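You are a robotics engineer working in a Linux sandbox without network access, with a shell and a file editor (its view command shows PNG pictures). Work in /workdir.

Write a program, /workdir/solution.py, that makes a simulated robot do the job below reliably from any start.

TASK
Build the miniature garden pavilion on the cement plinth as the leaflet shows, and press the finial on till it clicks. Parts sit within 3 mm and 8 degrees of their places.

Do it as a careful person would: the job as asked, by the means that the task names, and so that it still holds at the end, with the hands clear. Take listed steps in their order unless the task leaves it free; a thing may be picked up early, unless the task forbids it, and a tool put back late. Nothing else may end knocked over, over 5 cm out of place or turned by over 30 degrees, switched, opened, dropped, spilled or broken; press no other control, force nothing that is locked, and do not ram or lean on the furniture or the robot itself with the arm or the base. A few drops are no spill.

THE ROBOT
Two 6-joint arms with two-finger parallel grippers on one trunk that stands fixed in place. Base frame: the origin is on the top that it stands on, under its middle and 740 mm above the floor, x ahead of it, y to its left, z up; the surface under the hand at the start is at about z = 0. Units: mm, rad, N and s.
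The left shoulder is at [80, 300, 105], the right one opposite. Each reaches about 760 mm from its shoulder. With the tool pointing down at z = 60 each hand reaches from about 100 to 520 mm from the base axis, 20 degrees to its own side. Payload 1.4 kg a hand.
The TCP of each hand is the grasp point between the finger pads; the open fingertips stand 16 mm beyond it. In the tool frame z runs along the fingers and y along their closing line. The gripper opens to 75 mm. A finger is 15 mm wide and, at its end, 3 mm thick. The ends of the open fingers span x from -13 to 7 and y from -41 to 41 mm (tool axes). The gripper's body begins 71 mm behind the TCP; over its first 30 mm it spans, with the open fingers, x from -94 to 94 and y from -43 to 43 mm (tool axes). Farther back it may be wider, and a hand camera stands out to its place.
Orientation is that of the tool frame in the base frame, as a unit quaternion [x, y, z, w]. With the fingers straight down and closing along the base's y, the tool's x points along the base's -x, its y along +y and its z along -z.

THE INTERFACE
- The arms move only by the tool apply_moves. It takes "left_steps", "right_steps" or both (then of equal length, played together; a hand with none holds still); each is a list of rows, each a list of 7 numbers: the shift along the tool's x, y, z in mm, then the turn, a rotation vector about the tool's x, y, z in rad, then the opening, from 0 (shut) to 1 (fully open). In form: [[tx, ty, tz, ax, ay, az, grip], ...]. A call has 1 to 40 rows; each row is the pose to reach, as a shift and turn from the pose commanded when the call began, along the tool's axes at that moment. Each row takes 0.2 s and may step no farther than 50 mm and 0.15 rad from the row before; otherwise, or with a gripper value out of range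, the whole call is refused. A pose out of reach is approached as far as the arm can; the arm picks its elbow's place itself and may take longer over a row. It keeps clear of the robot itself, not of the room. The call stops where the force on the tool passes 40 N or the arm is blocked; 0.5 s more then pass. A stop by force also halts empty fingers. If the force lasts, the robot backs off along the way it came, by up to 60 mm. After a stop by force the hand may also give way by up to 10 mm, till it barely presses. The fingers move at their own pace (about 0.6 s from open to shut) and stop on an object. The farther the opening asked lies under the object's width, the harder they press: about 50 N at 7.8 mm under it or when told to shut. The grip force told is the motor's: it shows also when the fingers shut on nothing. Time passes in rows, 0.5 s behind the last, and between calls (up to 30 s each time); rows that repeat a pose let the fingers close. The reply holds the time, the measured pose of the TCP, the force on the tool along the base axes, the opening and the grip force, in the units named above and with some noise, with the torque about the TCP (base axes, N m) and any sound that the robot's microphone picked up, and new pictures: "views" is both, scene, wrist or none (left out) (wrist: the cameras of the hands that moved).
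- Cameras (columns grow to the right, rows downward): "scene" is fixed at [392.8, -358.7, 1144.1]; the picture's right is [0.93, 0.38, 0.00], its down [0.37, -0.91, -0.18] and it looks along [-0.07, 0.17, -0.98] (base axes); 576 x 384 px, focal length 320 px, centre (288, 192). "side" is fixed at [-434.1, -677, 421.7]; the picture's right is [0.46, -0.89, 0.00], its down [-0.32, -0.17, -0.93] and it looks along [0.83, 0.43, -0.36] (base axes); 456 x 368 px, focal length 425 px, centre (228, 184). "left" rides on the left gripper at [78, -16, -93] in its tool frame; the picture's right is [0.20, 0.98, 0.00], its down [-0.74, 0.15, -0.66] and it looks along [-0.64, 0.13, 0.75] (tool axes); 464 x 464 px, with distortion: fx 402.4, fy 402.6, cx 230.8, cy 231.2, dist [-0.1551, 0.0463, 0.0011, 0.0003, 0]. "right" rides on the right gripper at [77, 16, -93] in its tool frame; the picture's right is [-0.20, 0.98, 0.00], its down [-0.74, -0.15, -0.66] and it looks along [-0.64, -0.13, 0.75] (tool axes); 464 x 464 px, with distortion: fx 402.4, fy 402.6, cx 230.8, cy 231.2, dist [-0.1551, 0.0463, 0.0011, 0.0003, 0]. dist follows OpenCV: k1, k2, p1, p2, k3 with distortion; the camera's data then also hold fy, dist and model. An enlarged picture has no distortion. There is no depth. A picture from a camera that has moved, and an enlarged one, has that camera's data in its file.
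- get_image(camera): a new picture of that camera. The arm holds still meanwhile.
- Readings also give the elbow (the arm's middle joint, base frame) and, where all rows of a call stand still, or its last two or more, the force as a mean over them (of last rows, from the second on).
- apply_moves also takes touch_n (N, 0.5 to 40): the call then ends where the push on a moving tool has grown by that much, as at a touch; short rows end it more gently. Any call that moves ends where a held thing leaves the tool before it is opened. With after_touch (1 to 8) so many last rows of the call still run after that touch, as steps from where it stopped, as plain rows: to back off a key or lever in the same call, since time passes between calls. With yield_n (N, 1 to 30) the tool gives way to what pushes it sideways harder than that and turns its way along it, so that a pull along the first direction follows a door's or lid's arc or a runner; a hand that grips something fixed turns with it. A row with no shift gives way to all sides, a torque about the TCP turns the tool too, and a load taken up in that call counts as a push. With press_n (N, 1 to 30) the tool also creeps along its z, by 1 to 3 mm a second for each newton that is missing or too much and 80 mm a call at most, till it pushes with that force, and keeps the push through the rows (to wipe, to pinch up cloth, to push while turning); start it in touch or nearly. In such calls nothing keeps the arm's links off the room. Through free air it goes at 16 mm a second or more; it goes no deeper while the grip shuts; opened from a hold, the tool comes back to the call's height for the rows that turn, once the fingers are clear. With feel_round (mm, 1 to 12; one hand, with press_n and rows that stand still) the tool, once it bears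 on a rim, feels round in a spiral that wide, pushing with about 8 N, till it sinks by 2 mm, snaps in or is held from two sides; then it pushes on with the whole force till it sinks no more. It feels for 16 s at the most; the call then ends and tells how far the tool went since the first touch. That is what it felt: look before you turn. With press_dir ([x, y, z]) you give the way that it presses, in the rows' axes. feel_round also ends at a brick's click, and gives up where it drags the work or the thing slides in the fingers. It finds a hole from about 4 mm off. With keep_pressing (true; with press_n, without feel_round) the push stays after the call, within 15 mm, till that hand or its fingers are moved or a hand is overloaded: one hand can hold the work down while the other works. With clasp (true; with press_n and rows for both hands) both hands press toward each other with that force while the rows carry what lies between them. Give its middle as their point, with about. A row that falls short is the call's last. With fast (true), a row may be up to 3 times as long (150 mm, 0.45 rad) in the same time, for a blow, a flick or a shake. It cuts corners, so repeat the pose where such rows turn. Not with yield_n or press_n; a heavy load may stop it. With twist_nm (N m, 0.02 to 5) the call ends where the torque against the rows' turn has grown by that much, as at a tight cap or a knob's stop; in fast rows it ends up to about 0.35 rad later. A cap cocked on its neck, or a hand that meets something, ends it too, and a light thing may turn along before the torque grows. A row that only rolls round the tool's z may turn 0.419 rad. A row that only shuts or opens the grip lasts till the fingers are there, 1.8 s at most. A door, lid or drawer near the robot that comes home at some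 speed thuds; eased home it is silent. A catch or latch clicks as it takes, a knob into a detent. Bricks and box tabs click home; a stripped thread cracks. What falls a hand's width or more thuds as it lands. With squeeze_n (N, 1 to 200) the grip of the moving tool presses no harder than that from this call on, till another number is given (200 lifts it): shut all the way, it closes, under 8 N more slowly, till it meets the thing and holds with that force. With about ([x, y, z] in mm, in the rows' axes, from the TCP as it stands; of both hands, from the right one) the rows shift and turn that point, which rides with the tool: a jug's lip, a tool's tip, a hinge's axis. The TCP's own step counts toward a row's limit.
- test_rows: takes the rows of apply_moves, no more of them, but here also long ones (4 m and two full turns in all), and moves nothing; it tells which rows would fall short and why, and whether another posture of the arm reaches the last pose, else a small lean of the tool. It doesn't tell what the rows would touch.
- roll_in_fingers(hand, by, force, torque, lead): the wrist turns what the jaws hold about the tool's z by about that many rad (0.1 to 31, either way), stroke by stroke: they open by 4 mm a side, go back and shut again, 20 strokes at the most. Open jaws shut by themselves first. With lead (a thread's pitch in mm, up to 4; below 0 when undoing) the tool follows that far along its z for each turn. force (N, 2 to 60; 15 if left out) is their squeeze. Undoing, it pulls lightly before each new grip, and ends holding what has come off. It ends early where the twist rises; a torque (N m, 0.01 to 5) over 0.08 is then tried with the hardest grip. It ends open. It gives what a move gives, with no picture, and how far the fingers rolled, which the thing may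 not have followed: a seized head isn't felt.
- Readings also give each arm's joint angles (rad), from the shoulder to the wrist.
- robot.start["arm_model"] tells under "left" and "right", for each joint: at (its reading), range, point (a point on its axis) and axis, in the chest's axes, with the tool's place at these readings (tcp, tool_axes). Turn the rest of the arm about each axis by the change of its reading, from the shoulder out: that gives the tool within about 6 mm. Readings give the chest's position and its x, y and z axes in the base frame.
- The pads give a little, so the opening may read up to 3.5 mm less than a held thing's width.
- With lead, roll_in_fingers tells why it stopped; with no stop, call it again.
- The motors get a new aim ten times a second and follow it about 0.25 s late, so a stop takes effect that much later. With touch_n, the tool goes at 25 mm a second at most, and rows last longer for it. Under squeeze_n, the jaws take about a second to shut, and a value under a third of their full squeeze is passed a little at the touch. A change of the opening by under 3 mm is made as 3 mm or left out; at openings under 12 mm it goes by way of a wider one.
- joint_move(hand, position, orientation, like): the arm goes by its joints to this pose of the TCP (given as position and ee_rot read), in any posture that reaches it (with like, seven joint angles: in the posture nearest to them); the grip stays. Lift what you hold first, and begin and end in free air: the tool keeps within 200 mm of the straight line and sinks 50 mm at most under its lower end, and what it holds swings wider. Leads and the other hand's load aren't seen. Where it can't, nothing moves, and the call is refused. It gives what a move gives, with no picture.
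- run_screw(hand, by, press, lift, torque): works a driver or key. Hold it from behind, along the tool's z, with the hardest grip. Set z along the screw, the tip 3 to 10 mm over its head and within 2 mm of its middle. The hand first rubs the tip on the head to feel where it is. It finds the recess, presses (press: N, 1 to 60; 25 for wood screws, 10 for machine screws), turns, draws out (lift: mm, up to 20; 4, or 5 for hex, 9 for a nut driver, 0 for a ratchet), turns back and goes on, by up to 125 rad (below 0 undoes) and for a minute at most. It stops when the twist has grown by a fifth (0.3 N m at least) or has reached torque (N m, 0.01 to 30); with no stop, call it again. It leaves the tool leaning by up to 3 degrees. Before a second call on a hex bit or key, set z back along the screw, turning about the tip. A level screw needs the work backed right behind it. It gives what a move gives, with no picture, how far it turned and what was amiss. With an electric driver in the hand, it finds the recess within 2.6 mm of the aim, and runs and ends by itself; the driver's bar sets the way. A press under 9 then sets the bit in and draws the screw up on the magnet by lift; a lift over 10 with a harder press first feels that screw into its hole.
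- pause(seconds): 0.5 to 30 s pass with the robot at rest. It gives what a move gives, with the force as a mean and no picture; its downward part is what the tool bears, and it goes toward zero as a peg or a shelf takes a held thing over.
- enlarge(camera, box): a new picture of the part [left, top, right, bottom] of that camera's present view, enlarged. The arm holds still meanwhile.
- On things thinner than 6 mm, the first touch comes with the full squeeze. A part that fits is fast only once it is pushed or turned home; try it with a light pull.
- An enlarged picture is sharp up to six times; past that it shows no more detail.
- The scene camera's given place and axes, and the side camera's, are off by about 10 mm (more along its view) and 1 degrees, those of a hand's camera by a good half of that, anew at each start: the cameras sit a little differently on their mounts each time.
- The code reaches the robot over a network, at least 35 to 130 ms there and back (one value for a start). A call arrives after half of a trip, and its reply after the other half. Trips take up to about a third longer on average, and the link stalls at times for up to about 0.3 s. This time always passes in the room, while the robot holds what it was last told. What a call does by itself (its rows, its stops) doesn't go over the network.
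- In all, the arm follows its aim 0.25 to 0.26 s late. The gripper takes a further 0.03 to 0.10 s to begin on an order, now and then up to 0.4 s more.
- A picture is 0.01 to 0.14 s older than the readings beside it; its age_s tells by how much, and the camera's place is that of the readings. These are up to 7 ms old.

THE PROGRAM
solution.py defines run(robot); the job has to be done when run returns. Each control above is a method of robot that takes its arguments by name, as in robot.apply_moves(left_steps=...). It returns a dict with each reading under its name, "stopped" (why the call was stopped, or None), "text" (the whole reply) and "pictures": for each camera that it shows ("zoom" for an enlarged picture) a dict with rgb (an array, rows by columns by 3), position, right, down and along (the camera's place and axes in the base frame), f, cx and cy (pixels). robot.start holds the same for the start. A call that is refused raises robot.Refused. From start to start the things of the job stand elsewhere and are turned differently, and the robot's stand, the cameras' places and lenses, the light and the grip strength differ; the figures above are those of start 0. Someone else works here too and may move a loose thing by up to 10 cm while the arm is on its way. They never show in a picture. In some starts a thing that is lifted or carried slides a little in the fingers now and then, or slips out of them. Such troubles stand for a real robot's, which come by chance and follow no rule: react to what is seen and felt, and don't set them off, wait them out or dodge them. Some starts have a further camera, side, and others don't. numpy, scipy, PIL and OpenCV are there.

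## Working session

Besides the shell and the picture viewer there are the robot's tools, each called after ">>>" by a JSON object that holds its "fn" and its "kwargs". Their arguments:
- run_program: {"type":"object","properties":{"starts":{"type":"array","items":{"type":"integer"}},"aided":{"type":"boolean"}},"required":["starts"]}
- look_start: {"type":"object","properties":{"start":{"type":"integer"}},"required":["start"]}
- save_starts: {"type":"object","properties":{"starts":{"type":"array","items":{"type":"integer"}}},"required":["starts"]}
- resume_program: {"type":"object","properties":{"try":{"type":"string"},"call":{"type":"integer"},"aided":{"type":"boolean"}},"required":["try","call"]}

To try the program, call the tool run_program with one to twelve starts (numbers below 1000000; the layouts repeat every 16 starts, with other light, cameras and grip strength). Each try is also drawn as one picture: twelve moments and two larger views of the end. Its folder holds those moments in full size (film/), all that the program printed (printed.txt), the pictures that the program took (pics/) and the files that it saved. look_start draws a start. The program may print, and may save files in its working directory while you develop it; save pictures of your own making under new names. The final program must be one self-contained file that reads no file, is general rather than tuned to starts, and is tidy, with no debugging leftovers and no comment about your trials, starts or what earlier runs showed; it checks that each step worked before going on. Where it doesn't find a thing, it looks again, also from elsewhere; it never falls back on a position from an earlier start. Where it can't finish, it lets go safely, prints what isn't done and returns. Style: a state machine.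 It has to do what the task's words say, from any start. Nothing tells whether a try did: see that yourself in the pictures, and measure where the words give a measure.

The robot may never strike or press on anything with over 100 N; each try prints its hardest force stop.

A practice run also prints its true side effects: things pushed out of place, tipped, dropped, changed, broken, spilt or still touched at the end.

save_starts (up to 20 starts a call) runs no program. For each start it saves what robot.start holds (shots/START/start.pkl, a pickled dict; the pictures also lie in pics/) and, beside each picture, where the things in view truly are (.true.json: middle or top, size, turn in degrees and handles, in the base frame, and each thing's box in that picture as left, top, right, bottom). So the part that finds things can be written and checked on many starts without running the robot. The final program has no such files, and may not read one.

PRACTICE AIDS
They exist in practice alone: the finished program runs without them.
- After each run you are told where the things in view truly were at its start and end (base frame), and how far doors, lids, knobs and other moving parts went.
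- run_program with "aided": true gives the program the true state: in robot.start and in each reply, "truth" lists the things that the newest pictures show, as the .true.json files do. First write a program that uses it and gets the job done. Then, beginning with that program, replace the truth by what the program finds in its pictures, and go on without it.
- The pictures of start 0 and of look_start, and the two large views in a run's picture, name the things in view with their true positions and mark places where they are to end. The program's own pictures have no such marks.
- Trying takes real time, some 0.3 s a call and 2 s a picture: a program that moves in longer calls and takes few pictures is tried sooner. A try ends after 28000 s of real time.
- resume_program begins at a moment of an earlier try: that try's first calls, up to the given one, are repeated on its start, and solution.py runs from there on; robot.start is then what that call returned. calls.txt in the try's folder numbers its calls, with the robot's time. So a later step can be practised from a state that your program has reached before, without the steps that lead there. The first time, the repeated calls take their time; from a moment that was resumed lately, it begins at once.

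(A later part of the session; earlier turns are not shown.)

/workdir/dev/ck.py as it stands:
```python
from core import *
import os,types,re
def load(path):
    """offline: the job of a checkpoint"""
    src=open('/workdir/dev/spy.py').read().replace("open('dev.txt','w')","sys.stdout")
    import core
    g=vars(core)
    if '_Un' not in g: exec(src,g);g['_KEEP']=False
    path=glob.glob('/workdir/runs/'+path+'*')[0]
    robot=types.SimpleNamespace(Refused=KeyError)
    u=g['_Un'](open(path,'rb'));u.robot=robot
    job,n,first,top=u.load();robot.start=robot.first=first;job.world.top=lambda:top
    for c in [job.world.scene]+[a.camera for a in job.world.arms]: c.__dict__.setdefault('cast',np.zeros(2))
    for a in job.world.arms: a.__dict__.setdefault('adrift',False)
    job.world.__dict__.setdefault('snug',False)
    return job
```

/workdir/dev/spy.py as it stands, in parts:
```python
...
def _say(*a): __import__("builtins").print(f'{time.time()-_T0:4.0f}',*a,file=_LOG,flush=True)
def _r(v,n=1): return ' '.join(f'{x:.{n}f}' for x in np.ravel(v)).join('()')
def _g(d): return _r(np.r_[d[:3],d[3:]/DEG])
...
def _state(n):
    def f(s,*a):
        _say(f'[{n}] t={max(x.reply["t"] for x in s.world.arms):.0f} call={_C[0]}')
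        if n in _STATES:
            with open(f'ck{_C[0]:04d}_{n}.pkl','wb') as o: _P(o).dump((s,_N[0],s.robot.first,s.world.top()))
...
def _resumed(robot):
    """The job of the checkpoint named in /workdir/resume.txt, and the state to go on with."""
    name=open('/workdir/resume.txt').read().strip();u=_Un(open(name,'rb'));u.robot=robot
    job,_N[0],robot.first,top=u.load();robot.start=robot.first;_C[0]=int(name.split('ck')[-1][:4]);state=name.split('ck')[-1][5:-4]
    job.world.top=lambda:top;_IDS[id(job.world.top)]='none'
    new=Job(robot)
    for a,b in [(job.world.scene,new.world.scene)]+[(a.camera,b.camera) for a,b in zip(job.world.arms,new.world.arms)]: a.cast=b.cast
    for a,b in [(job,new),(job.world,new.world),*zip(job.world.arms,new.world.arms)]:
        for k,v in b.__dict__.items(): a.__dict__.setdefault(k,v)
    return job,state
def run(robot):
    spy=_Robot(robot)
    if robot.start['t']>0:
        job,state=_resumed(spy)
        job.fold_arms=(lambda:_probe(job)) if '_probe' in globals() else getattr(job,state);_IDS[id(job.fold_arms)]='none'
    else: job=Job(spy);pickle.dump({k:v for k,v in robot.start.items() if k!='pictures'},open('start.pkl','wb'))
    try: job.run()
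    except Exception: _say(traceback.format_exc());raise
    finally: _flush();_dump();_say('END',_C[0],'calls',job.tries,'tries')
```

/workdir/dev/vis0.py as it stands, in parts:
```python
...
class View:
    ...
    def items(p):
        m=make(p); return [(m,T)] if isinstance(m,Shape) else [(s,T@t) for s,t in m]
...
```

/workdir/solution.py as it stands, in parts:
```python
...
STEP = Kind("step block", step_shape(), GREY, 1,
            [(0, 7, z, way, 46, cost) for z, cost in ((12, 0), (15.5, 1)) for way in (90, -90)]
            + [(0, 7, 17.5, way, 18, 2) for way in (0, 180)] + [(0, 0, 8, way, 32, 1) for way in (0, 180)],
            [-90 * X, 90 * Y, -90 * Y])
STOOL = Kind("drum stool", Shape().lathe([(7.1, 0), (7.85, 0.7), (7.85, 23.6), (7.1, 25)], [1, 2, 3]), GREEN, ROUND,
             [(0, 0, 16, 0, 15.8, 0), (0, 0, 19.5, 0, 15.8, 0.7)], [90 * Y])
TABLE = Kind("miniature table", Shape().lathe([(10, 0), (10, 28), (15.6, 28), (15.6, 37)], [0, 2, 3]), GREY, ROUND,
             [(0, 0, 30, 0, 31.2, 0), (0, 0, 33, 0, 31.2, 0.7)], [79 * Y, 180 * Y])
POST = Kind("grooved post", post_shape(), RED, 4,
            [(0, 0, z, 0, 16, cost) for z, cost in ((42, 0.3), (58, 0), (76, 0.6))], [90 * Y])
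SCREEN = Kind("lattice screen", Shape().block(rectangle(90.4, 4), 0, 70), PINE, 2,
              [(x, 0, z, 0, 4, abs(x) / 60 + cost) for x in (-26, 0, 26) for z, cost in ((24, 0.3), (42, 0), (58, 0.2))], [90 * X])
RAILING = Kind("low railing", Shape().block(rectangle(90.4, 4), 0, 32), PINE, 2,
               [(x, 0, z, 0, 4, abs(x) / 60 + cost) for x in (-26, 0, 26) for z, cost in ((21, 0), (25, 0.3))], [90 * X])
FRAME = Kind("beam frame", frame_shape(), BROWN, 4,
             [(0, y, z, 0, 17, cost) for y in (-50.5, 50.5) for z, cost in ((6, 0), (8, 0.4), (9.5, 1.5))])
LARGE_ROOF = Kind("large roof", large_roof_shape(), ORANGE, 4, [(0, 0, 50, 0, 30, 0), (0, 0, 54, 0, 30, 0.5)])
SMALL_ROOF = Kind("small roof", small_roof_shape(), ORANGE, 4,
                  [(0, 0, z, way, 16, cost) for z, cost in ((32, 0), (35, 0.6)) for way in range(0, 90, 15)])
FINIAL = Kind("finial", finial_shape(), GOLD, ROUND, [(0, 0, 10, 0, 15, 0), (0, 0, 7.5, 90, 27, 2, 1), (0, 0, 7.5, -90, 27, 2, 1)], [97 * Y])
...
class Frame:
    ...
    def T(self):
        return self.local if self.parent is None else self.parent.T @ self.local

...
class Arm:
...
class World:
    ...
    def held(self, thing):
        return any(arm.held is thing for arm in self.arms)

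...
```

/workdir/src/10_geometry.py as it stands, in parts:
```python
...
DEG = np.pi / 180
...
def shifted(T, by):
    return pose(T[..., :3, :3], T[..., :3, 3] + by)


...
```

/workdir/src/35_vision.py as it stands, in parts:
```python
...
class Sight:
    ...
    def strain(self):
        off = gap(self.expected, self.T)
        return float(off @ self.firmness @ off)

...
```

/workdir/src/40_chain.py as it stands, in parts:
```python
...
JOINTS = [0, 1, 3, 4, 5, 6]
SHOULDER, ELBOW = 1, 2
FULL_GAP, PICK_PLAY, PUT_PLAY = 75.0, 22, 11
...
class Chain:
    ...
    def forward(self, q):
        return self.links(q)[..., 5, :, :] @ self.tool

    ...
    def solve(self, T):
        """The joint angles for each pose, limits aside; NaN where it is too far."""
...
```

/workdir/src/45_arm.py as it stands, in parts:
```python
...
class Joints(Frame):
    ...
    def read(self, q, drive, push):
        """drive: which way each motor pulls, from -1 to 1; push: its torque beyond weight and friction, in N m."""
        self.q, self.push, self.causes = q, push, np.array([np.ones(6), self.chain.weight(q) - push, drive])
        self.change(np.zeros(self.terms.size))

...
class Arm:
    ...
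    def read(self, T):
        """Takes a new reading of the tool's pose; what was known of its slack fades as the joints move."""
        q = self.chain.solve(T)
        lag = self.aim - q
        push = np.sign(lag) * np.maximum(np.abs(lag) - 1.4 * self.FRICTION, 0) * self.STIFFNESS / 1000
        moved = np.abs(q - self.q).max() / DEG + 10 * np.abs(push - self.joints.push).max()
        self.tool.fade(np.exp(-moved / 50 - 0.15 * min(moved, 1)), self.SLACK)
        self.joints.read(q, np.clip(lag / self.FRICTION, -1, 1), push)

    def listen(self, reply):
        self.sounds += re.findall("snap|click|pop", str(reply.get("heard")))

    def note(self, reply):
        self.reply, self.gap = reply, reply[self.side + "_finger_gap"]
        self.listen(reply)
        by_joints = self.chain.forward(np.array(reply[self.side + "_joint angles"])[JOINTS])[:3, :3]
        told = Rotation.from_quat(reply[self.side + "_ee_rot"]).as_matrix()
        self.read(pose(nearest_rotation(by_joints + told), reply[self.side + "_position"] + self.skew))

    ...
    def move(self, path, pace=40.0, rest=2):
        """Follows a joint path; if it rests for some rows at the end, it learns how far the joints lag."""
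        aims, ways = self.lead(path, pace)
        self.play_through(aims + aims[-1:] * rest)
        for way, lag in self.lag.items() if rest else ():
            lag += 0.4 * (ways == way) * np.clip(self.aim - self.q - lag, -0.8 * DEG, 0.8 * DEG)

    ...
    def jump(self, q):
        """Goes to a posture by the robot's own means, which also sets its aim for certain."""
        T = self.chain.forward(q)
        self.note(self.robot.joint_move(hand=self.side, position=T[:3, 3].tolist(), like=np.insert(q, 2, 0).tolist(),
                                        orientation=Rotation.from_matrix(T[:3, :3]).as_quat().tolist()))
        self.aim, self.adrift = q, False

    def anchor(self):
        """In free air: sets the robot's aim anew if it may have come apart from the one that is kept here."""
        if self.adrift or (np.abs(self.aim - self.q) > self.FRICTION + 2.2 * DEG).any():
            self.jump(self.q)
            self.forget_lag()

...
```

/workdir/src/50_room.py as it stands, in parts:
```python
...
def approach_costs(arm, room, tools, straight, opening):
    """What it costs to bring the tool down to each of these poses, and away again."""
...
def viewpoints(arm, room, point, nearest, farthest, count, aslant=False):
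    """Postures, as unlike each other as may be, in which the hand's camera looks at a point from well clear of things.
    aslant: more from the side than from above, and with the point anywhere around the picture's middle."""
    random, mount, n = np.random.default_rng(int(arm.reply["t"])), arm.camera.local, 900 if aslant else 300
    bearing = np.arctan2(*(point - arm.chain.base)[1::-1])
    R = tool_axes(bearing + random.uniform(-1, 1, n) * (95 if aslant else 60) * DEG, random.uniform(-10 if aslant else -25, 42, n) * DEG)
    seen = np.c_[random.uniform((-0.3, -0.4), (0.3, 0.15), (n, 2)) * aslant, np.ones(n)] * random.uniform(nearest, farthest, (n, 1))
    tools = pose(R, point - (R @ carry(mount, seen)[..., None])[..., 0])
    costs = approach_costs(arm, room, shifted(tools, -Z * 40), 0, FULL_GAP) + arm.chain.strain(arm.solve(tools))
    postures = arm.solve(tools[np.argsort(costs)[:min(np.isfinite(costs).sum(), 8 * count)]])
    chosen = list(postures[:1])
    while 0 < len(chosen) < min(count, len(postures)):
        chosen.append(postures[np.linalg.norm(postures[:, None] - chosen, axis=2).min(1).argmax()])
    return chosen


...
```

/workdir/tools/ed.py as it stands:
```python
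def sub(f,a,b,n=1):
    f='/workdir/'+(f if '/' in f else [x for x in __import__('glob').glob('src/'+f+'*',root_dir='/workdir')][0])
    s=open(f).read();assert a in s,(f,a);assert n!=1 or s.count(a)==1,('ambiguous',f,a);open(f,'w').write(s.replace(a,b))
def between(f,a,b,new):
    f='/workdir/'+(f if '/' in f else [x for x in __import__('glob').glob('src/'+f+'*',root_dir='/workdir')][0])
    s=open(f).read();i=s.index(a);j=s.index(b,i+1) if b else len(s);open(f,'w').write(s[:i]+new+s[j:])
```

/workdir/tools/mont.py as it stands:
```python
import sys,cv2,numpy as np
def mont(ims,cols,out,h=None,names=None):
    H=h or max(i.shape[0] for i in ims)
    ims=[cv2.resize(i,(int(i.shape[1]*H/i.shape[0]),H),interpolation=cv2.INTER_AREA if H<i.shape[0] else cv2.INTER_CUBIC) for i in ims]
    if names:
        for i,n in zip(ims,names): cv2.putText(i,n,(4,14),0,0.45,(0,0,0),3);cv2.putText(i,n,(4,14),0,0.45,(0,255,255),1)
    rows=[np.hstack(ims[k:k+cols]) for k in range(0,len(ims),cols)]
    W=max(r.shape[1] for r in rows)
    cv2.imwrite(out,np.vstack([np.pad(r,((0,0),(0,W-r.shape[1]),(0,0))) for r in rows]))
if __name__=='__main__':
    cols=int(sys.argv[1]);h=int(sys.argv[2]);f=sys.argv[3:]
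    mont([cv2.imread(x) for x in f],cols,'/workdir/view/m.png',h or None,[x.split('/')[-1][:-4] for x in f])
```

```bash
cd /workdir; PYTHONPATH=tools python3 - <<'E'
from ed import *
sub('45','''        """Takes a new reading of the tool's pose; what was known of its slack fades as the joints move."""
        q = self.chain.solve(T)
''','''        """Takes a new reading of the tool's pose; what was known of its slack fades as the joints move.
        Toward full stretch the pose tells little about the joints, and their own readings stand in."""
        q = self.chain.solve(T)
        q = q if (np.abs(q - self.angles) < 5 * DEG).all() else self.angles
''')
sub('45','''        self.reply, self.gap = reply, reply[self.side + "_finger_gap"]
        self.listen(reply)
        by_joints = self.chain.forward(np.array(reply[self.side + "_joint angles"])[JOINTS])[:3, :3]
''','''        self.reply, self.gap = reply, reply[self.side + "_finger_gap"]
        self.angles = np.array(reply[self.side + "_joint angles"])[JOINTS]
        self.listen(reply)
        by_joints = self.chain.forward(self.angles)[:3, :3]
''')
sub('45','''        if self.adrift or (np.abs(self.aim - self.q) > self.FRICTION + 2.2 * DEG).any():
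            self.jump(self.q)''','''        if self.adrift or (np.abs(self.aim - self.angles) > self.FRICTION + 2.2 * DEG).any():
            self.jump(self.angles)''')
sub('50','''    costs = approach_costs(arm, room, shifted(tools, -Z * 40), 0, FULL_GAP) + arm.chain.strain(arm.solve(tools))
    postures = arm.solve(tools[np.argsort(costs)[:min(np.isfinite(costs).sum(), 8 * count)]])
''','''    postures = arm.solve(tools)
    costs = approach_costs(arm, room, shifted(tools, -Z * 40), 0, FULL_GAP) + arm.chain.strain(postures)
    costs[postures[:, ELBOW] + arm.chain.crook < 25 * DEG] = np.inf
    postures = postures[np.argsort(costs)[:min(np.isfinite(costs).sum(), 8 * count)]]
''')
s=open('dev/spy.py').read()
s=s.replace("_say('END',_C[0],'calls',job.tries,'tries')","_say('END',_C[0],'calls',job.tries,'tries',_rss())")
s=s.replace("def _r(v,n=1)","def _rss(): return f'rss {__import__(\"resource\").getrusage(0).ru_maxrss//1024}'\ndef _r(v,n=1)")
s=s.replace("call={_C[0]}')\n        if n in","call={_C[0]}',_rss())\n        if n in")
s=s.replace("        for k,v in b.__dict__.items(): a.__dict__.setdefault(k,v)\n","        for k,v in b.__dict__.items(): a.__dict__.setdefault(k,v)\n")
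open('dev/spy.py','w').write(s)
s=open('dev/ck.py').read()
s=s.replace("a.__dict__.setdefault('adrift',False)","a.__dict__.setdefault('adrift',False);a.__dict__.setdefault('angles',a.q)")
open('dev/ck.py','w').write(s)
E
cat src/35_vision.py | sed -n 1,120p; grep -n "stopped\|>> [a-z]" runs/042_start113/dev.txt runs/042_start126/dev.txt runs/042_start118/dev.txt
```

```text
# ----------------------------------------------------------------------------
# Vision: a shape's pose is found by laying its edges on those of a picture.
# ----------------------------------------------------------------------------

def told_pose(picture):
    return pose(nearest_rotation(np.array([picture[k] for k in ("right", "down", "along")], float).T), picture["position"])


class Camera(Frame):
    """cast: by how much its colours are off, going by the blue of the table top in its first picture."""
    BLUE = np.array([-0.245, -0.135])

    def __init__(self, belief, parent, local, covariance, picture):
        super().__init__(belief, parent, local, covariance)
        logs = np.log(cv2.blur(np.ascontiguousarray(picture["rgb"]), (5, 5)).reshape(-1, 3) + 8.0)
        off = -np.diff(logs[logs[:, 1] > 4.3]) - self.BLUE
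        blue = off[(np.abs(off) < 0.16).all(1)]
        self.cast = np.median(blue, 0) if len(blue) > 0.03 * len(logs) else np.zeros(2)


class View:
    """A picture without distortion, taken by a camera."""
    MARGIN = 60

    def __init__(self, picture, camera):
        self.camera, self.f, self.centre = camera, picture["f"], np.array([picture["cx"], picture["cy"]]) - 0.5
        self.rgb = np.ascontiguousarray(picture["rgb"])
        self.size = np.array(self.rgb.shape[1::-1])
        self.image = cv2.GaussianBlur(np.log(self.rgb.astype(np.float32) + 25), (0, 0), 0.8)
        self.grain = float(np.median(np.linalg.norm(self.image[2::3, ::3] - self.image[:-2:3, ::3], axis=2))) / 2
        self._coarse, self._masks = {}, {}

    @cached_property
    def colours(self):
        """Each pixel's hue in degrees, its saturation and its brightness."""
        rgb = cv2.GaussianBlur(self.rgb.astype(np.float32), (0, 0), 0.8)
        red, green, blue = cv2.split(np.log(rgb + 8))
        saturation, hue = cv2.cartToPolar(red - green - float(self.camera.cast[0] + 0.01),
                                          green - blue - float(self.camera.cast[1] + 0.06), angleInDegrees=True)
        return hue, saturation, rgb[..., 1]

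    def mask(self, colour):
        if colour not in self._masks:
            self._masks[colour] = colour.mask(self).astype(np.float32)
        return self._masks[colour]

    def project(self, points):
        """The pixels of points that are given in the camera's frame."""
        return points[..., :2] / np.maximum(points[..., 2:], 1.0) * self.f + self.centre

    def at(self, image, points):
        """What an image of this view holds at these points of the room; 0 outside of it."""
        pixels = self.project(carry(inverse(self.camera.T), np.atleast_2d(points))).astype(np.float32)
        pixels = pixels.reshape(len(pixels), -1, 2)
        return cv2.remap(image, pixels, None, cv2.INTER_LINEAR).reshape(np.shape(points)[:-1])

    def contains(self, pixels, border=4):
        return ((pixels > border) & (pixels < self.size - 1 - border)).all(-1)

    def edge_offsets(self, pixels, normals, reach):
        """For each pixel: how far along its normal edges of the same direction lie, and how sure each is."""
        steps = np.arange(-reach - 2, reach + 3)
        along = normals[:, ::-1] * [1, -1]
        strips = []
        for side in -2, 0, 2:
            at = (pixels[:, None] + normals[:, None] * steps[:, None] + side * along[:, None]).astype(np.float32)
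            strips.append(cv2.remap(self.image, at[..., 0], at[..., 1], cv2.INTER_LINEAR, borderMode=cv2.BORDER_REPLICATE))
        mean = sum(strips) / 3
        across = np.linalg.norm(mean[:, 2:] - mean[:, :-2], axis=2) / 2
        lengthwise = np.linalg.norm(strips[2] - strips[0], axis=2)[:, 2:-2] / 4
        a, b, c = across[:, :-2], across[:, 1:-1], across[:, 2:]
        floor = 0.005 + 1.2 * self.grain
        peak = (b >= a) & (b > c) & (b > floor) & (lengthwise < 0.5 * b + self.grain)
        offsets = steps[2:-2] + np.clip(0.5 * (a - c) / np.minimum(a - 2 * b + c, -1e-9), -1, 1)
        return offsets, np.where(peak, np.minimum(np.sqrt(b / (5 * floor)), 1), 0)

    def coarse_edges(self, shrink):
        """Smooth maps of the edges in 12 directions, on a grid that is shrink pixels wide."""
        if shrink not in self._coarse:
            small = cv2.resize(self.image, None, fx=1 / shrink, fy=1 / shrink, interpolation=cv2.INTER_AREA)
            gx, gy = cv2.Sobel(small, cv2.CV_32F, 1, 0) / 8, cv2.Sobel(small, cv2.CV_32F, 0, 1) / 8
            maps = []
            for a in np.arange(12) * np.pi / 12:
                across = np.linalg.norm(gx * np.cos(a) + gy * np.sin(a), axis=2)
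                along = np.linalg.norm(gy * np.cos(a) - gx * np.sin(a), axis=2)
                edge = np.sqrt(np.clip((across - 1.5 * along - 0.5 * self.grain) / 0.08, 0, 1))
                maps.append(cv2.GaussianBlur(edge, (0, 0), 0.8) - 0.7 * cv2.GaussianBlur(edge, (0, 0), 4))
            self._coarse[shrink] = np.pad(np.array(maps, np.float32), [(0, 0)] + [(self.MARGIN, self.MARGIN)] * 2)
        return self._coarse[shrink]


class Sight:
    """A shape in a view. T: its pose in the camera's frame, expected with this covariance.
    beside, before: (shape, pose, halo) of what may hide it, in its own frame and in the camera's."""
    EDGE_NOISE = 1.5

    def __init__(self, view, shape, T, covariance, beside=(), before=()):
        self.view, self.shape, self.beside, self.before = view, shape, beside, before
        self.T, self.expected, self.covariance, self.firmness = T, T, covariance, np.linalg.inv(covariance)

    def showing(self, points):
        """Which of these points of the shape the camera can see."""
        back, seen = inverse(self.T), carry(self.T, points)
        keep = np.flatnonzero(self.view.contains(self.view.project(seen)) & (seen[:, 2] > 15))
        covers = [(self.shape, np.eye(4), -0.12), *self.beside] + [(s, back @ T, halo) for s, T, halo in self.before]
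        for shape, T, halo in covers:
            into = inverse(T)
            keep = keep[~shape.hides(carry(into, points[keep]), carry(into, back[:3, 3]), halo)]
        return keep

    def sample(self, step=5.0):
        """Spreads points over the edges that show."""
        lines = self.shape.edges(inverse(self.T)[:3, 3])
        ends = self.view.project(carry(self.T, lines))
        span = np.linalg.norm(ends[:, 1] - ends[:, 0], axis=1) + 1e-9
        marks = np.r_[0, np.cumsum(np.minimum(span, 1500) * (carry(self.T, lines)[..., 2] > 15).all(1))]
        at = np.arange(step / 2, marks[-1], step)
        line = np.searchsorted(marks, at) - 1
runs/042_start113/dev.txt:338: 916 >> calibrate: the left arm was stopped: row 39 (row 39: the arm would meet the robot's body; short by 6.0 mm and 0.052 rad)
runs/042_start113/dev.txt:1270:1739 >> pick: the right arm was stopped: row 2 (row 2: the arm would meet the robot's body; short by 22.0 mm and 0.087 rad)
runs/042_start126/dev.txt:611:1445 >> reach: the right arm was stopped: row 3 (row 3: the arm would meet the other arm; short by 4.0 mm and 0.0 rad)
```

```bash
cd /workdir; sed -i 's/^    new=Job(robot)$/    for a in job.world.arms: a.__dict__.setdefault("angles",a.q)\n    new=Job(robot)/' dev/spy.py; for f in runs/0[2-4]*/dev.txt; do n=$(grep -c "\[trace\]\|no longer\|left the\|slip" $f); if [ $n -gt 0 ]; then echo == $f; grep -A3 "no longer\|!!.*left the \(tool\|fing\|grip\)\|!!.*slip" $f | grep -v "^--" | cut -c1-170 | head -12; fi; done 2>/dev/null | head -120
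```

```text
== runs/021_start17/dev.txt
  49   !! apply_moves stopped in row 9 (right hand): the held thing left the tool; the commanded pose is now the measured one {}
  49 [recover] t=102 call=54
  49 [finish] t=102 call=54
  50 END 55 calls 1 troubles
== runs/026_start42/dev.txt
  70   !! apply_moves stopped in row 7 (left hand): the held thing left the tool; the commanded pose is now the measured one {}
  70 >> hover: the left arm was stopped: stopped in row 7 (left hand): the held thing left the tool; the commanded pose is now the measured one
  70 [recover] t=146 call=74
  70   grip 0 0.0
== runs/028_start13/dev.txt
1078   !! apply_moves stopped in row 8 (right hand): the held thing left the tool; the commanded pose is now the measured one {}
1078 >> grasp: the right arm was stopped: stopped in row 8 (right hand): the held thing left the tool; the commanded pose is now the measured one
1078 [recover] t=1537 call=1090
1078   grip 0 0.0
== runs/036_start65/dev.txt
  55   !! apply_moves stopped in row 1 (right hand): the held thing left the tool; the commanded pose is now the measured one {}
  55 >> bring: the right arm was stopped: stopped in row 1 (right hand): the held thing left the tool; the commanded pose is now the measured one
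  55 [recover] t=95 call=54
  56   grip 0 0.0
== runs/041_start102/dev.txt
 114   !! apply_moves stopped in row 7 (right hand): the held thing left the tool; the commanded pose is now the measured one {}
 114 >> hover: the right arm was stopped: stopped in row 7 (right hand): the held thing left the tool; the commanded pose is now the measured one
 114 [recover] t=177 call=98
 115   grip 0 0.0
 417   !! apply_moves stopped in row 13 (left hand): the held thing left the tool; the commanded pose is now the measured one {}
 417 >> grasp: the left arm was stopped: stopped in row 13 (left hand): the held thing left the tool; the commanded pose is now the measured one
 417 [recover] t=602 call=539
 418   grip 0 0.0
```

```bash
cd /workdir; cat > dev/inject.py <<'E'


# ---- development only: lets parts fall, to practise the recovery ----
_RND=np.random.default_rng(int.from_bytes(os.urandom(4),'little'))
_CHANCE={STEP:.4,STOOL:.2,TABLE:.4,POST:.2,SCREEN:0,RAILING:0,FRAME:.4,LARGE_ROOF:.4,SMALL_ROOF:.4,FINIAL:.4}
_SLIP=dict(phase=None,now=None,done=set())
def _phase(n):
    f=getattr(Job,n)
    def g(s):
        part=s.errand.part
        if n=='grasp':
            _SLIP['phase']=None
            if id(part) not in _SLIP['done'] and _RND.random()<_CHANCE[part.kind]: _SLIP['phase']=_RND.choice(['grasp','bring','hover'],p=[.3,.4,.3])
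            _SLIP['done'].add(id(part))
        _SLIP['now']=n
        try: return f(s)
        finally: _SLIP['now']=None
    g.__name__=n;setattr(Job,n,g)
for _n in 'grasp','bring','hover': _phase(_n)
_play=Arm.play
def _slipping(a,aims):
    if a.held and _SLIP['phase'] and _SLIP['phase']==_SLIP['now'] and len(aims)>3:
        _SLIP['phase']=None;k=_RND.integers(len(aims)//2 if _SLIP['now']=='grasp' else 1,len(aims)+1);_play(a,aims[:k])
        _say('  INJECT',a.held.kind.name,_SLIP['now'],'at',_r(a.held.T[:3,3]))
        a.opening=min(a.gap+12,FULL_GAP);_play(a,[a.aim]*3);a.opening=0;_play(a,[a.aim]*2)
        return 'the held thing left the tool'
    return _play(a,aims)
Arm.play=_slipping
E
cat > tools/build.sh <<'E'
#!/bin/bash
cd /workdir; cat src/[0-9]*.py "$@" > solution.py; python3 -m py_compile solution.py
E
tools/build.sh dev/spy.py dev/inject.py; python3 tools/mont.py 2 600 runs/042_start112/r2[0-9]0.jpg 2>&1 | tail -1; grep -n "low railing\|lattice" runs/042_start112/dev.txt | grep errand -A3 | head -20
```

```text
724:1418   errand lattice screen right tilt 50 hold (0.0 0.0 42.0) cost 9.6 drop 15 place (0.0 50.0 30.0)
729:1424     v231 lattice screen m0.81 n94 s1 (-1.1 0.6 0.1 -0.1 -0.3 -0.1)
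731:1426     v232 lattice screen m0.86 n118 s1 (-0.6 0.9 0.5 -0.1 0.0 -0.0)
733:1428     v233 lattice screen m0.76 n123 s3 (1.1 -0.5 0.5 -0.1 -0.1 -0.1)
--
857:1505   errand low railing right tilt 20 hold (0.0 0.0 25.0) cost 7.0 drop 0 place (-50.0 0.0 30.0)
861:1511     v258 low railing m0.78 n68 s0 (-0.1 0.0 0.0 0.1 -0.0 -0.1)
863:1512     v259 low railing m0.55 n85 s1 (0.1 0.2 0.0 0.0 0.0 0.1)
865:1515     v260 low railing m0.61 n85 s0 (0.0 0.1 -0.0 -0.0 0.0 0.1)
--
984:1594   errand low railing right tilt 20 hold (0.0 0.0 25.0) cost 6.3 drop 0 place (50.0 0.0 30.0)
989:1600     v283 low railing m0.66 n75 s0 (0.1 -0.0 0.0 0.1 0.0 0.0)
991:1602     v284 low railing m0.50 n84 s0 (0.1 0.2 -0.0 0.0 0.1 -0.0)
993:1604     v285 low railing m0.65 n85 s1 (-0.1 0.4 0.0 -0.1 -0.0 -0.0)
```

>>> {"fn": "run_program", "kwargs": {"starts": [123,125,119,124,115,120,114,117]}}

```text
start 123: the program ran to its end; ended at 3406 s after 2159 calls; force stops 0; side effects: none; picture: runs/043_start123/film.png
truly, at the start (base frame, mm): cement plinth middle [488.0, -225.0, 15.0], turned -4.0 degrees; step block middle [328.0, -163.0, 10.0], turned 146.0 degrees; miniature table middle [193.0, -271.0, 19.0], turned 98.0 degrees; drum stool middle [399.0, -441.0, 13.0], turned 169.0 degrees; drum stool middle [334.0, -596.0, 13.0], turned -3.0 degrees; grooved post middle [165.0, 117.0, 56.0], turned -57.0 degrees; grooved post middle [197.0, 66.0, 56.0], turned -57.0 degrees; grooved post middle [230.0, 16.0, 56.0], turned -57.0 degrees; grooved post middle [262.0, -35.0, 56.0], turned -57.0 degrees; low railing middle [226.0, 114.0, 22.0], turned -57.0 degrees; low railing middle [285.0, 22.0, 22.0], turned -57.0 degrees; lattice screen middle [291.0, 91.0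, 41.0], turned -57.0 degrees; beam frame middle [452.0, 60.0, 6.0], turned 84.0 degrees; large roof middle [535.0, -521.0, 32.0], turned 112.0 degrees; small roof middle [186.0, -424.0, 25.0], turned 74.0 degrees; finial middle [258.0, -627.0, 7.0], turned 56.0 degrees
truly, at the end (base frame, mm): cement plinth middle [496.0, -243.0, 15.0], turned -21.0 degrees; step block middle [470.0, -310.0, 17.0], turned -21.0 degrees; miniature table middle [502.0, -224.0, 37.0], turned 116.0 degrees; drum stool middle [523.0, -251.0, 31.0], turned -143.0 degrees; drum stool middle [468.0, -231.0, 31.0], turned 103.0 degrees; grooved post middle [530.0, -293.0, 68.0], turned 159.0 degrees; grooved post middle [471.0, -164.0, 68.0], turned 157.0 degrees; grooved post middle [458.0, -261.0, 63.0], turned 159.0 degrees; grooved post middle [565.0, -200.0, 68.0], turned -111.0 degrees; low railing middle [381.0, -378.0, 16.0], turned -140.0 degrees; low railing middle [547.0, -246.0, 46.0], turned -111.0 degrees; lattice screen middle [519.0, -182.0, 65.0], turned 159.0 degrees; beam frame middle [452.0, 60.0, 6.0], turned 84.0 degrees; large roof middle [535.0, -521.0, 32.0], turned 112.0 degrees; small roof middle [186.0, -424.0, 25.0], turned 74.0 degrees; finial middle [258.0, -627.0, 7.0], turned 56.0 degrees
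The step block is in its place.
The drum stool is in its place.
The drum stool is in its place.
The miniature table is in its place.
The grooved post is in its place.
grasp: the right arm was stopped: the held thing left the tool
hover: the right arm was stopped: the held thing left the tool
The grooved post is in its place.
The grooved post is in its place.
pick: the grooved post is not where it was
The grooved post is in its place.
The lattice screen is in its place.
The low railing is in its place.
withdraw: the low railing does not go into its place
withdraw: the low railing does not go into its place
withdraw: the low railing does not go into its place
withdraw: the low railing does not go into its place
withdraw: the low railing does not go into its place
withdraw: the low railing does not go into its place
withdraw: the low railing does not go into its place
Not put in place: low railing, beam frame, large roof, small roof, finial

start 125: the program ran to its end; ended at 1622 s after 1242 calls; force stops 0; side effects: none; picture: runs/043_start125/film.png
truly, at the start (base frame, mm): cement plinth middle [353.0, -99.0, 15.0], turned -101.0 degrees; step block middle [202.0, -372.0, 10.0], turned 133.0 degrees; miniature table middle [200.0, -219.0, 19.0], turned 52.0 degrees; drum stool middle [537.0, -457.0, 13.0], turned -172.0 degrees; drum stool middle [188.0, -454.0, 13.0], turned -177.0 degrees; grooved post middle [174.0, 230.0, 56.0], turned -76.0 degrees; grooved post middle [188.0, 171.0, 56.0], turned -76.0 degrees; grooved post middle [202.0, 113.0, 56.0], turned -76.0 degrees; grooved post middle [216.0, 55.0, 56.0], turned -76.0 degrees; low railing middle [231.0, 207.0, 22.0], turned -76.0 degrees; low railing middle [257.0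, 101.0, 22.0], turned -76.0 degrees; lattice screen middle [284.0, 164.0, 41.0], turned -76.0 degrees; beam frame middle [443.0, 134.0, 6.0], turned -59.0 degrees; large roof middle [414.0, -315.0, 32.0], turned -88.0 degrees; small roof middle [295.0, -464.0, 25.0], turned -80.0 degrees; finial middle [541.0, -253.0, 7.0], turned -136.0 degrees
truly, at the end (base frame, mm): cement plinth middle [353.0, -99.0, 15.0], turned -101.0 degrees; step block middle [283.0, -85.0, 17.0], turned -101.0 degrees; miniature table middle [371.0, -102.0, 37.0], turned 90.0 degrees; drum stool middle [359.0, -70.0, 31.0], turned -112.0 degrees; drum stool middle [348.0, -127.0, 31.0], turned -92.0 degrees; grooved post middle [310.0, -141.0, 68.0], turned 169.0 degrees; grooved post middle [408.0, -160.0, 68.0], turned 169.0 degrees; grooved post middle [328.0, -42.0, 68.0], turned -101.0 degrees; grooved post middle [427.0, -62.0, 68.0], turned 169.0 degrees; low railing middle [358.0, -150.0, 46.0], turned 169.0 degrees; low railing middle [377.0, -52.0, 46.0], turned 169.0 degrees; lattice screen middle [417.0, -111.0, 65.0], turned -101.0 degrees; beam frame middle [368.0, -101.0, 116.0], turned -101.0 degrees; large roof middle [369.0, -100.0, 146.0], turned -101.0 degrees; small roof middle [369.0, -100.0, 196.0], turned -11.0 degrees; finial middle [369.0, -100.0, 225.0], turned -91.0 degrees
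grasp: the right arm was stopped: the held thing left the tool
The step block is in its place.
The drum stool is in its place.
The drum stool is in its place.
hover: the right arm was stopped: the held thing left the tool
The miniature table is in its place.
The grooved post is in its place.
The grooved post is in its place.
The grooved post is in its place.
The grooved post is in its place.
The lattice screen is in its place.
The low railing is in its place.
The low railing is in its place.
reach: the beam frame is not under the fingers
The beam frame is in its place.
The large roof is in its place.
The small roof is in its place.
The finial is in its place.
The pavilion is built, and the finial has clicked on.

start 119: the program ran to its end; ended at 1483 s after 1067 calls; force stops 0; side effects: none; picture: runs/043_start119/film.png
truly, at the start (base frame, mm): cement plinth middle [411.0, -75.0, 15.0], turned -96.0 degrees; step block middle [205.0, 16.0, 10.0], turned -164.0 degrees; drum stool middle [325.0, -233.0, 13.0], turned 107.0 degrees; drum stool middle [439.0, -465.0, 13.0], turned 80.0 degrees; grooved post middle [200.0, 276.0, 56.0], turned -92.0 degrees; grooved post middle [198.0, 216.0, 56.0], turned -92.0 degrees; grooved post middle [196.0, 156.0, 56.0], turned -92.0 degrees; grooved post middle [194.0, 96.0, 56.0], turned -92.0 degrees; low railing middle [249.0, 240.0, 22.0], turned -92.0 degrees; low railing middle [245.0, 130.0, 22.0], turned -92.0 degrees; lattice screen middle [289.0, 183.0, 41.0], turned -92.0 degrees; beam frame middle [425.0, 212.0, 6.0], turned 122.0 degrees; large roof middle [372.0, -346.0, 32.0], turned -96.0 degrees; small roof middle [313.0, -522.0, 25.0], turned -118.0 degrees; parts holder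 middle [242.0, 185.0, 9.0], turned -92.0 degrees; leaflet middle [644.0, 230.0, 133.0], turned -90.0 degrees
truly, at the end (base frame, mm): cement plinth middle [411.0, -75.0, 15.0], turned -96.0 degrees; step block middle [339.0, -67.0, 17.0], turned -97.0 degrees; drum stool middle [408.0, -103.0, 31.0], turned 153.0 degrees; grooved post middle [470.0, -131.0, 68.0], turned 174.0 degrees; grooved post middle [381.0, -22.0, 68.0], turned -96.0 degrees; grooved post middle [371.0, -121.0, 68.0], turned 84.0 degrees; grooved post middle [481.0, -32.0, 68.0], turned 174.0 degrees; low railing middle [421.0, -126.0, 46.0], turned 174.0 degrees; low railing middle [431.0, -26.0, 46.0], turned 174.0 degrees; lattice screen middle [475.0, -81.0, 65.0], turned -96.0 degrees; beam frame middle [426.0, -77.0, 116.0], turned 84.0 degrees; large roof middle [427.0, -77.0, 146.0], turned -96.0 degrees; small roof middle [427.0, -77.0, 196.0], turned -6.0 degrees; finial middle [427.0, -77.0, 225.0], turned -154.0 degrees
grasp: the left arm was stopped: stopped in row 7 (left hand): the held thing left the tool; the commanded pose is now the measured one
The step block is in its place.
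The drum stool is in its place.
The drum stool is in its place.
The miniature table is in its place.
The grooved post is in its place.
grasp: the right arm was stopped: the held thing left the tool
The grooved post is in its place.
The grooved post is in its place.
The grooved post is in its place.
The lattice screen is in its place.
The low railing is in its place.
reach: the low railing is not at the fingers
The low railing is in its place.
The beam frame is in its place.
The large roof is in its place.
grasp: the right arm was stopped: the held thing left the tool
The small roof is in its place.
The finial is in its place.
The pavilion is built, and the finial has clicked on.

start 124: the program ran to its end; ended at 1308 s after 921 calls; force stops 0; side effects: none; picture: runs/043_start124/film.png
truly, at the start (base frame, mm): cement plinth middle [406.0, -209.0, 15.0], turned -4.0 degrees; step block middle [255.0, -486.0, 10.0], turned 60.0 degrees; miniature table middle [272.0, -254.0, 19.0], turned -131.0 degrees; drum stool middle [168.0, -619.0, 13.0], turned -43.0 degrees; drum stool middle [177.0, -427.0, 13.0], turned -173.0 degrees; grooved post middle [150.0, 130.0, 56.0], turned -80.0 degrees; grooved post middle [160.0, 71.0, 56.0], turned -80.0 degrees; grooved post middle [171.0, 12.0, 56.0], turned -80.0 degrees; grooved post middle [181.0, -47.0, 56.0], turned -80.0 degrees; low railing middle [205.0, 105.0, 22.0], turned -80.0 degrees; low railing middle [224.0, -4.0, 22.0], turned -80.0 degrees; lattice screen middle [256.0, 58.0, 41.0], turned -80.0 degrees; beam frame middle [434.0, 105.0, 6.0], turned -68.0 degrees; large roof middle [417.0, -410.0, 32.0], turned -88.0 degrees; small roof middle [621.0, -477.0, 25.0],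 turned -15.0 degrees; finial middle [173.0, -530.0, 7.0], turned -74.0 degrees
truly, at the end (base frame, mm): cement plinth middle [406.0, -209.0, 15.0], turned -4.0 degrees; step block middle [401.0, -280.0, 17.0], turned -4.0 degrees; miniature table middle [407.0, -190.0, 37.0], turned -128.0 degrees; drum stool middle [378.0, -206.0, 31.0], turned -70.0 degrees; drum stool middle [435.0, -210.0, 31.0], turned -4.0 degrees; grooved post middle [354.0, -240.0, 68.0], turned 176.0 degrees; grooved post middle [362.0, -140.0, 68.0], turned 176.0 degrees; grooved post middle [461.0, -148.0, 68.0], turned 176.0 degrees; grooved post middle [454.0, -248.0, 68.0], turned 176.0 degrees; low railing middle [358.0, -190.0, 46.0], turned -94.0 degrees; low railing middle [457.0, -198.0, 46.0], turned -95.0 degrees; lattice screen middle [412.0, -144.0, 65.0], turned 175.0 degrees; beam frame middle [408.0, -194.0, 116.0], turned -95.0 degrees; large roof middle [409.0, -193.0, 146.0], turned -95.0 degrees; small roof middle [409.0, -194.0, 196.0], turned -5.0 degrees; finial middle [409.0, -194.0, 225.0], turned -170.0 degrees
grasp: the right arm was stopped: stopped in row 10 (right hand): the held thing left the tool; the commanded pose is now the measured one
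The step block is in its place.
bring: the right arm was stopped: the held thing left the tool
The drum stool is in its place.
The drum stool is in its place.
The miniature table is in its place.
The grooved post is in its place.
The grooved post is in its place.
The grooved post is in its place.
The grooved post is in its place.
The lattice screen is in its place.
The low railing is in its place.
The low railing is in its place.
The beam frame is in its place.
bring: the right arm was stopped: stopped in row 4 (right hand): the held thing left the tool; the commanded pose is now the measured one
The large roof is in its place.
The small roof is in its place.
grasp: the right arm was stopped: the held thing left the tool
The finial is in its place.
The pavilion is built, and the finial has clicked on.

start 115: the program ran to its end; ended at 1332 s after 1108 calls; force stops 0; side effects: none; picture: runs/043_start115/film.png
truly, at the start (base frame, mm): cement plinth middle [302.0, 85.0, 15.0], turned -88.0 degrees; step block middle [464.0, 14.0, 10.0], turned 109.0 degrees; miniature table middle [353.0, -84.0, 19.0], turned -114.0 degrees; drum stool middle [119.0, -145.0, 13.0], turned 121.0 degrees; drum stool middle [250.0, -199.0, 13.0], turned -37.0 degrees; grooved post middle [194.0, 448.0, 56.0], turned -92.0 degrees; grooved post middle [191.0, 388.0, 56.0], turned -92.0 degrees; grooved post middle [189.0, 328.0, 56.0], turned -92.0 degrees; grooved post middle [187.0, 268.0, 56.0], turned -92.0 degrees; low railing middle [242.0, 412.0, 22.0], turned -92.0 degrees; low railing middle [238.0, 302.0, 22.0], turned -92.0 degrees; lattice screen middle [282.0, 355.0, 41.0], turned -92.0 degrees; beam frame middle [391.0, 264.0, 6.0],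 turned -90.0 degrees; large roof middle [499.0, -172.0, 32.0], turned 31.0 degrees; small roof middle [393.0, -402.0, 25.0], turned 146.0 degrees; finial middle [267.0, -100.0, 7.0], turned -83.0 degrees
truly, at the end (base frame, mm): cement plinth middle [302.0, 85.0, 15.0], turned -88.0 degrees; step block middle [230.0, 83.0, 17.0], turned -89.0 degrees; miniature table middle [321.0, 85.0, 37.0], turned 155.0 degrees; drum stool middle [304.0, 56.0, 31.0], turned -162.0 degrees; drum stool middle [302.0, 115.0, 31.0], turned -14.0 degrees; grooved post middle [369.0, 37.0, 68.0], turned -178.0 degrees; grooved post middle [269.0, 34.0, 68.0], turned -178.0 degrees; grooved post middle [266.0, 134.0, 68.0], turned -88.0 degrees; grooved post middle [366.0, 137.0, 68.0], turned 2.0 degrees; low railing middle [319.0, 35.0, 46.0], turned -178.0 degrees; low railing middle [315.0, 135.0, 46.0], turned -178.0 degrees; lattice screen middle [367.0, 87.0, 65.0], turned 91.0 degrees; beam frame middle [317.0, 85.0, 116.0], turned -88.0 degrees; large roof middle [317.0, 86.0, 146.0], turned 92.0 degrees; small roof middle [201.0, -93.0, 17.0], turned 50.0 degrees; finial middle [267.0, -100.0, 7.0], turned -83.0 degrees
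The step block is in its place.
The drum stool is in its place.
The drum stool is in its place.
bring: the right arm was stopped: the held thing left the tool
The miniature table is in its place.
The grooved post is in its place.
The grooved post is in its place.
The grooved post is in its place.
The grooved post is in its place.
The lattice screen is in its place.
The low railing is in its place.
The low railing is in its place.
The beam frame is in its place.
The large roof is in its place.
hover: the right arm was stopped: the held thing left the tool
choose: neither hand can bring the small roof to its place
choose: neither hand can bring the small roof to its place
choose: neither hand can bring the small roof to its place
choose: neither hand can bring the small roof to its place
choose: neither hand can bring the small roof to its place
choose: neither hand can bring the small roof to its place
Not put in place: small roof, finial

start 120: the program ran to its end; ended at 497 s after 333 calls; force stops 0; side effects: none; picture: runs/043_start120/film.png
truly, at the start (base frame, mm): cement plinth middle [402.0, -193.0, 15.0], turned -175.0 degrees; step block middle [222.0, -165.0, 10.0], turned 115.0 degrees; miniature table middle [194.0, -375.0, 19.0], turned 17.0 degrees; drum stool middle [105.0, -503.0, 13.0], turned -144.0 degrees; drum stool middle [218.0, -551.0, 13.0], turned 16.0 degrees; grooved post middle [230.0, 162.0, 56.0], turned -95.0 degrees; grooved post middle [225.0, 102.0, 56.0], turned -95.0 degrees; grooved post middle [220.0, 43.0, 56.0], turned -95.0 degrees; grooved post middle [216.0, -17.0, 56.0], turned -95.0 degrees; low railing middle [277.0, 123.0, 22.0], turned -95.0 degrees; low railing middle [268.0,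 14.0, 22.0], turned -95.0 degrees; lattice screen middle [314.0, 65.0, 41.0], turned -95.0 degrees; beam frame middle [450.0, 113.0, 6.0], turned 153.0 degrees; large roof middle [604.0, -370.0, 32.0], turned 73.0 degrees; small roof middle [342.0, -549.0, 25.0], turned -36.0 degrees; finial middle [449.0, -332.0, 7.0], turned 75.0 degrees
truly, at the end (base frame, mm): cement plinth middle [402.0, -193.0, 15.0], turned -175.0 degrees; step block middle [396.0, -122.0, 17.0], turned -176.0 degrees; miniature table middle [403.0, -203.0, 40.0], turned 20.0 degrees; drum stool middle [373.0, -196.0, 31.0], turned -36.0 degrees; grooved post middle [230.0, 162.0, 56.0], turned -95.0 degrees; grooved post middle [225.0, 102.0, 56.0], turned -95.0 degrees; grooved post middle [220.0, 43.0, 56.0], turned -95.0 degrees; grooved post middle [216.0, -17.0, 56.0], turned -95.0 degrees; low railing middle [277.0, 123.0, 22.0], turned -95.0 degrees; low railing middle [268.0, 14.0, 22.0], turned -95.0 degrees; lattice screen middle [314.0, 65.0, 41.0], turned -95.0 degrees; beam frame middle [450.0, 113.0, 6.0], turned 153.0 degrees; large roof middle [604.0, -370.0, 32.0], turned 73.0 degrees; small roof middle [304.0, -494.0, 25.0], turned -37.0 degrees; finial middle [449.0, -332.0, 7.0], turned 75.0 degrees
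grasp: the right arm was stopped: the held thing left the tool
The step block is in its place.
The drum stool is in its place.
The drum stool is in its place.
hover: the right arm was stopped: the held thing left the tool
choose: neither hand can bring the miniature table to its place
choose: neither hand can bring the miniature table to its place
choose: neither hand can bring the miniature table to its place
choose: neither hand can bring the miniature table to its place
choose: neither hand can bring the miniature table to its place
choose: neither hand can bring the miniature table to its place
Not put in place: miniature table, grooved post, grooved post, grooved post, grooved post, lattice screen, low railing, low railing, beam frame, large roof, small roof, finial

start 114: the program ran to its end; ended at 1405 s after 917 calls; force stops 0; side effects: none; picture: runs/043_start114/film.png
truly, at the start (base frame, mm): cement plinth middle [370.0, -185.0, 15.0], turned -95.0 degrees; step block middle [106.0, -116.0, 10.0], turned -173.0 degrees; miniature table middle [214.0, -366.0, 19.0], turned -117.0 degrees; drum stool middle [218.0, -241.0, 13.0], turned 117.0 degrees; drum stool middle [476.0, -627.0, 13.0], turned -148.0 degrees; grooved post middle [259.0, 132.0, 56.0], turned -92.0 degrees; grooved post middle [257.0, 72.0, 56.0], turned -92.0 degrees; grooved post middle [256.0, 12.0, 56.0], turned -92.0 degrees; grooved post middle [254.0, -48.0, 56.0], turned -92.0 degrees; low railing middle [308.0, 96.0, 22.0], turned -92.0 degrees; low railing middle [305.0, -14.0, 22.0], turned -92.0 degrees; lattice screen middle [348.0, 40.0, 41.0], turned -92.0 degrees; beam frame middle [456.0, 96.0, 6.0], turned 168.0 degrees; large roof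 middle [592.0, -422.0, 32.0], turned 15.0 degrees; small roof middle [321.0, -388.0, 25.0], turned -162.0 degrees; finial middle [90.0, -554.0, 7.0], turned 118.0 degrees
truly, at the end (base frame, mm): cement plinth middle [370.0, -185.0, 15.0], turned -95.0 degrees; step block middle [298.0, -179.0, 17.0], turned -95.0 degrees; miniature table middle [389.0, -186.0, 37.0], turned -14.0 degrees; drum stool middle [373.0, -156.0, 31.0], turned 179.0 degrees; drum stool middle [368.0, -214.0, 31.0], turned -86.0 degrees; grooved post middle [331.0, -231.0, 68.0], turned 175.0 degrees; grooved post middle [339.0, -132.0, 68.0], turned 175.0 degrees; grooved post middle [430.0, -240.0, 68.0], turned 175.0 degrees; low railing middle [381.0, -236.0, 46.0], turned 175.0 degrees; lattice screen middle [434.0, -190.0, 65.0], turned -95.0 degrees; beam frame middle [385.0, -186.0, 116.0], turned 175.0 degrees; large roof middle [385.0, -185.0, 146.0], turned -5.0 degrees; small roof middle [386.0, -185.0, 196.0], turned 175.0 degrees; finial middle [386.0, -185.0, 225.0], turned 59.0 degrees
The step block is in its place.
The drum stool is in its place.
The drum stool is in its place.
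grasp: the right arm was stopped: the held thing left the tool
The miniature table is in its place.
The grooved post is in its place.
The grooved post is in its place.
The grooved post is in its place.
The grooved post is in its place.
The lattice screen is in its place.
The low railing is in its place.
The low railing is in its place.
The beam frame is in its place.
pick: the large roof is not where it was
bring: the right arm was stopped: the held thing left the tool
The large roof is in its place.
The small roof is in its place.
grasp: the right arm was stopped: the held thing left the tool
The finial is in its place.
The pavilion is built, and the finial has clicked on.

start 117: the program ran to its end; ended at 3209 s after 2474 calls; force stops 0; side effects: none; picture: runs/043_start117/film.png
truly, at the start (base frame, mm): cement plinth middle [216.0, -103.0, 15.0], turned 172.0 degrees; step block middle [195.0, -351.0, 10.0], turned 146.0 degrees; miniature table middle [260.0, -264.0, 19.0], turned -37.0 degrees; drum stool middle [551.0, -329.0, 13.0], turned -70.0 degrees; drum stool middle [438.0, -425.0, 13.0], turned -128.0 degrees; grooved post middle [154.0, 224.0, 56.0], turned -64.0 degrees; grooved post middle [180.0, 170.0, 56.0], turned -64.0 degrees; grooved post middle [206.0, 116.0, 56.0], turned -64.0 degrees; grooved post middle [232.0, 62.0, 56.0], turned -64.0 degrees; low railing middle [214.0, 214.0, 22.0], turned -64.0 degrees; low railing middle [262.0, 115.0, 22.0], turned -64.0 degrees; lattice screen middle [276.0, 183.0, 41.0], turned -64.0 degrees; beam frame middle [435.0, 146.0, 6.0], turned -112.0 degrees; large roof middle [439.0, -175.0, 32.0], turned -69.0 degrees; small roof middle [269.0, -477.0, 25.0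], turned -56.0 degrees; finial middle [302.0, -353.0, 7.0], turned 49.0 degrees
truly, at the end (base frame, mm): cement plinth middle [217.0, -102.0, 15.0], turned 172.0 degrees; step block middle [227.0, -30.0, 17.0], turned 172.0 degrees; miniature table middle [214.0, -122.0, 37.0], turned -7.0 degrees; drum stool middle [245.0, -108.0, 31.0], turned -9.0 degrees; drum stool middle [188.0, -99.0, 31.0], turned -130.0 degrees; grooved post middle [272.0, -75.0, 68.0], turned -98.0 degrees; grooved post middle [258.0, -174.0, 68.0], turned 172.0 degrees; grooved post middle [159.0, -160.0, 68.0], turned -98.0 degrees; low railing middle [264.0, -124.0, 46.0], turned -98.0 degrees; beam frame middle [216.0, -117.0, 116.0], turned 172.0 degrees; large roof middle [216.0, -117.0, 146.0], turned -8.0 degrees; small roof middle [217.0, -116.0, 196.0], turned 82.0 degrees; finial middle [274.0, -295.0, 7.0], turned -56.0 degrees
The step block is in its place.
The drum stool is in its place.
The drum stool is in its place.
The miniature table is in its place.
The grooved post is in its place.
The grooved post is in its place.
The grooved post is in its place.
The grooved post is in its place.
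The lattice screen is in its place.
The low railing is in its place.
The low railing is in its place.
grasp: the left arm was stopped: the held thing left the tool
The beam frame is in its place.
The large roof is in its place.
The small roof is in its place.
withdraw: the finial does not go into its place
withdraw: the finial does not go into its place
withdraw: the finial does not go into its place
withdraw: the finial does not go into its place
withdraw: the finial does not go into its place
withdraw: the finial does not go into its place
withdraw: the finial does not go into its place
Not put in place: finial
```

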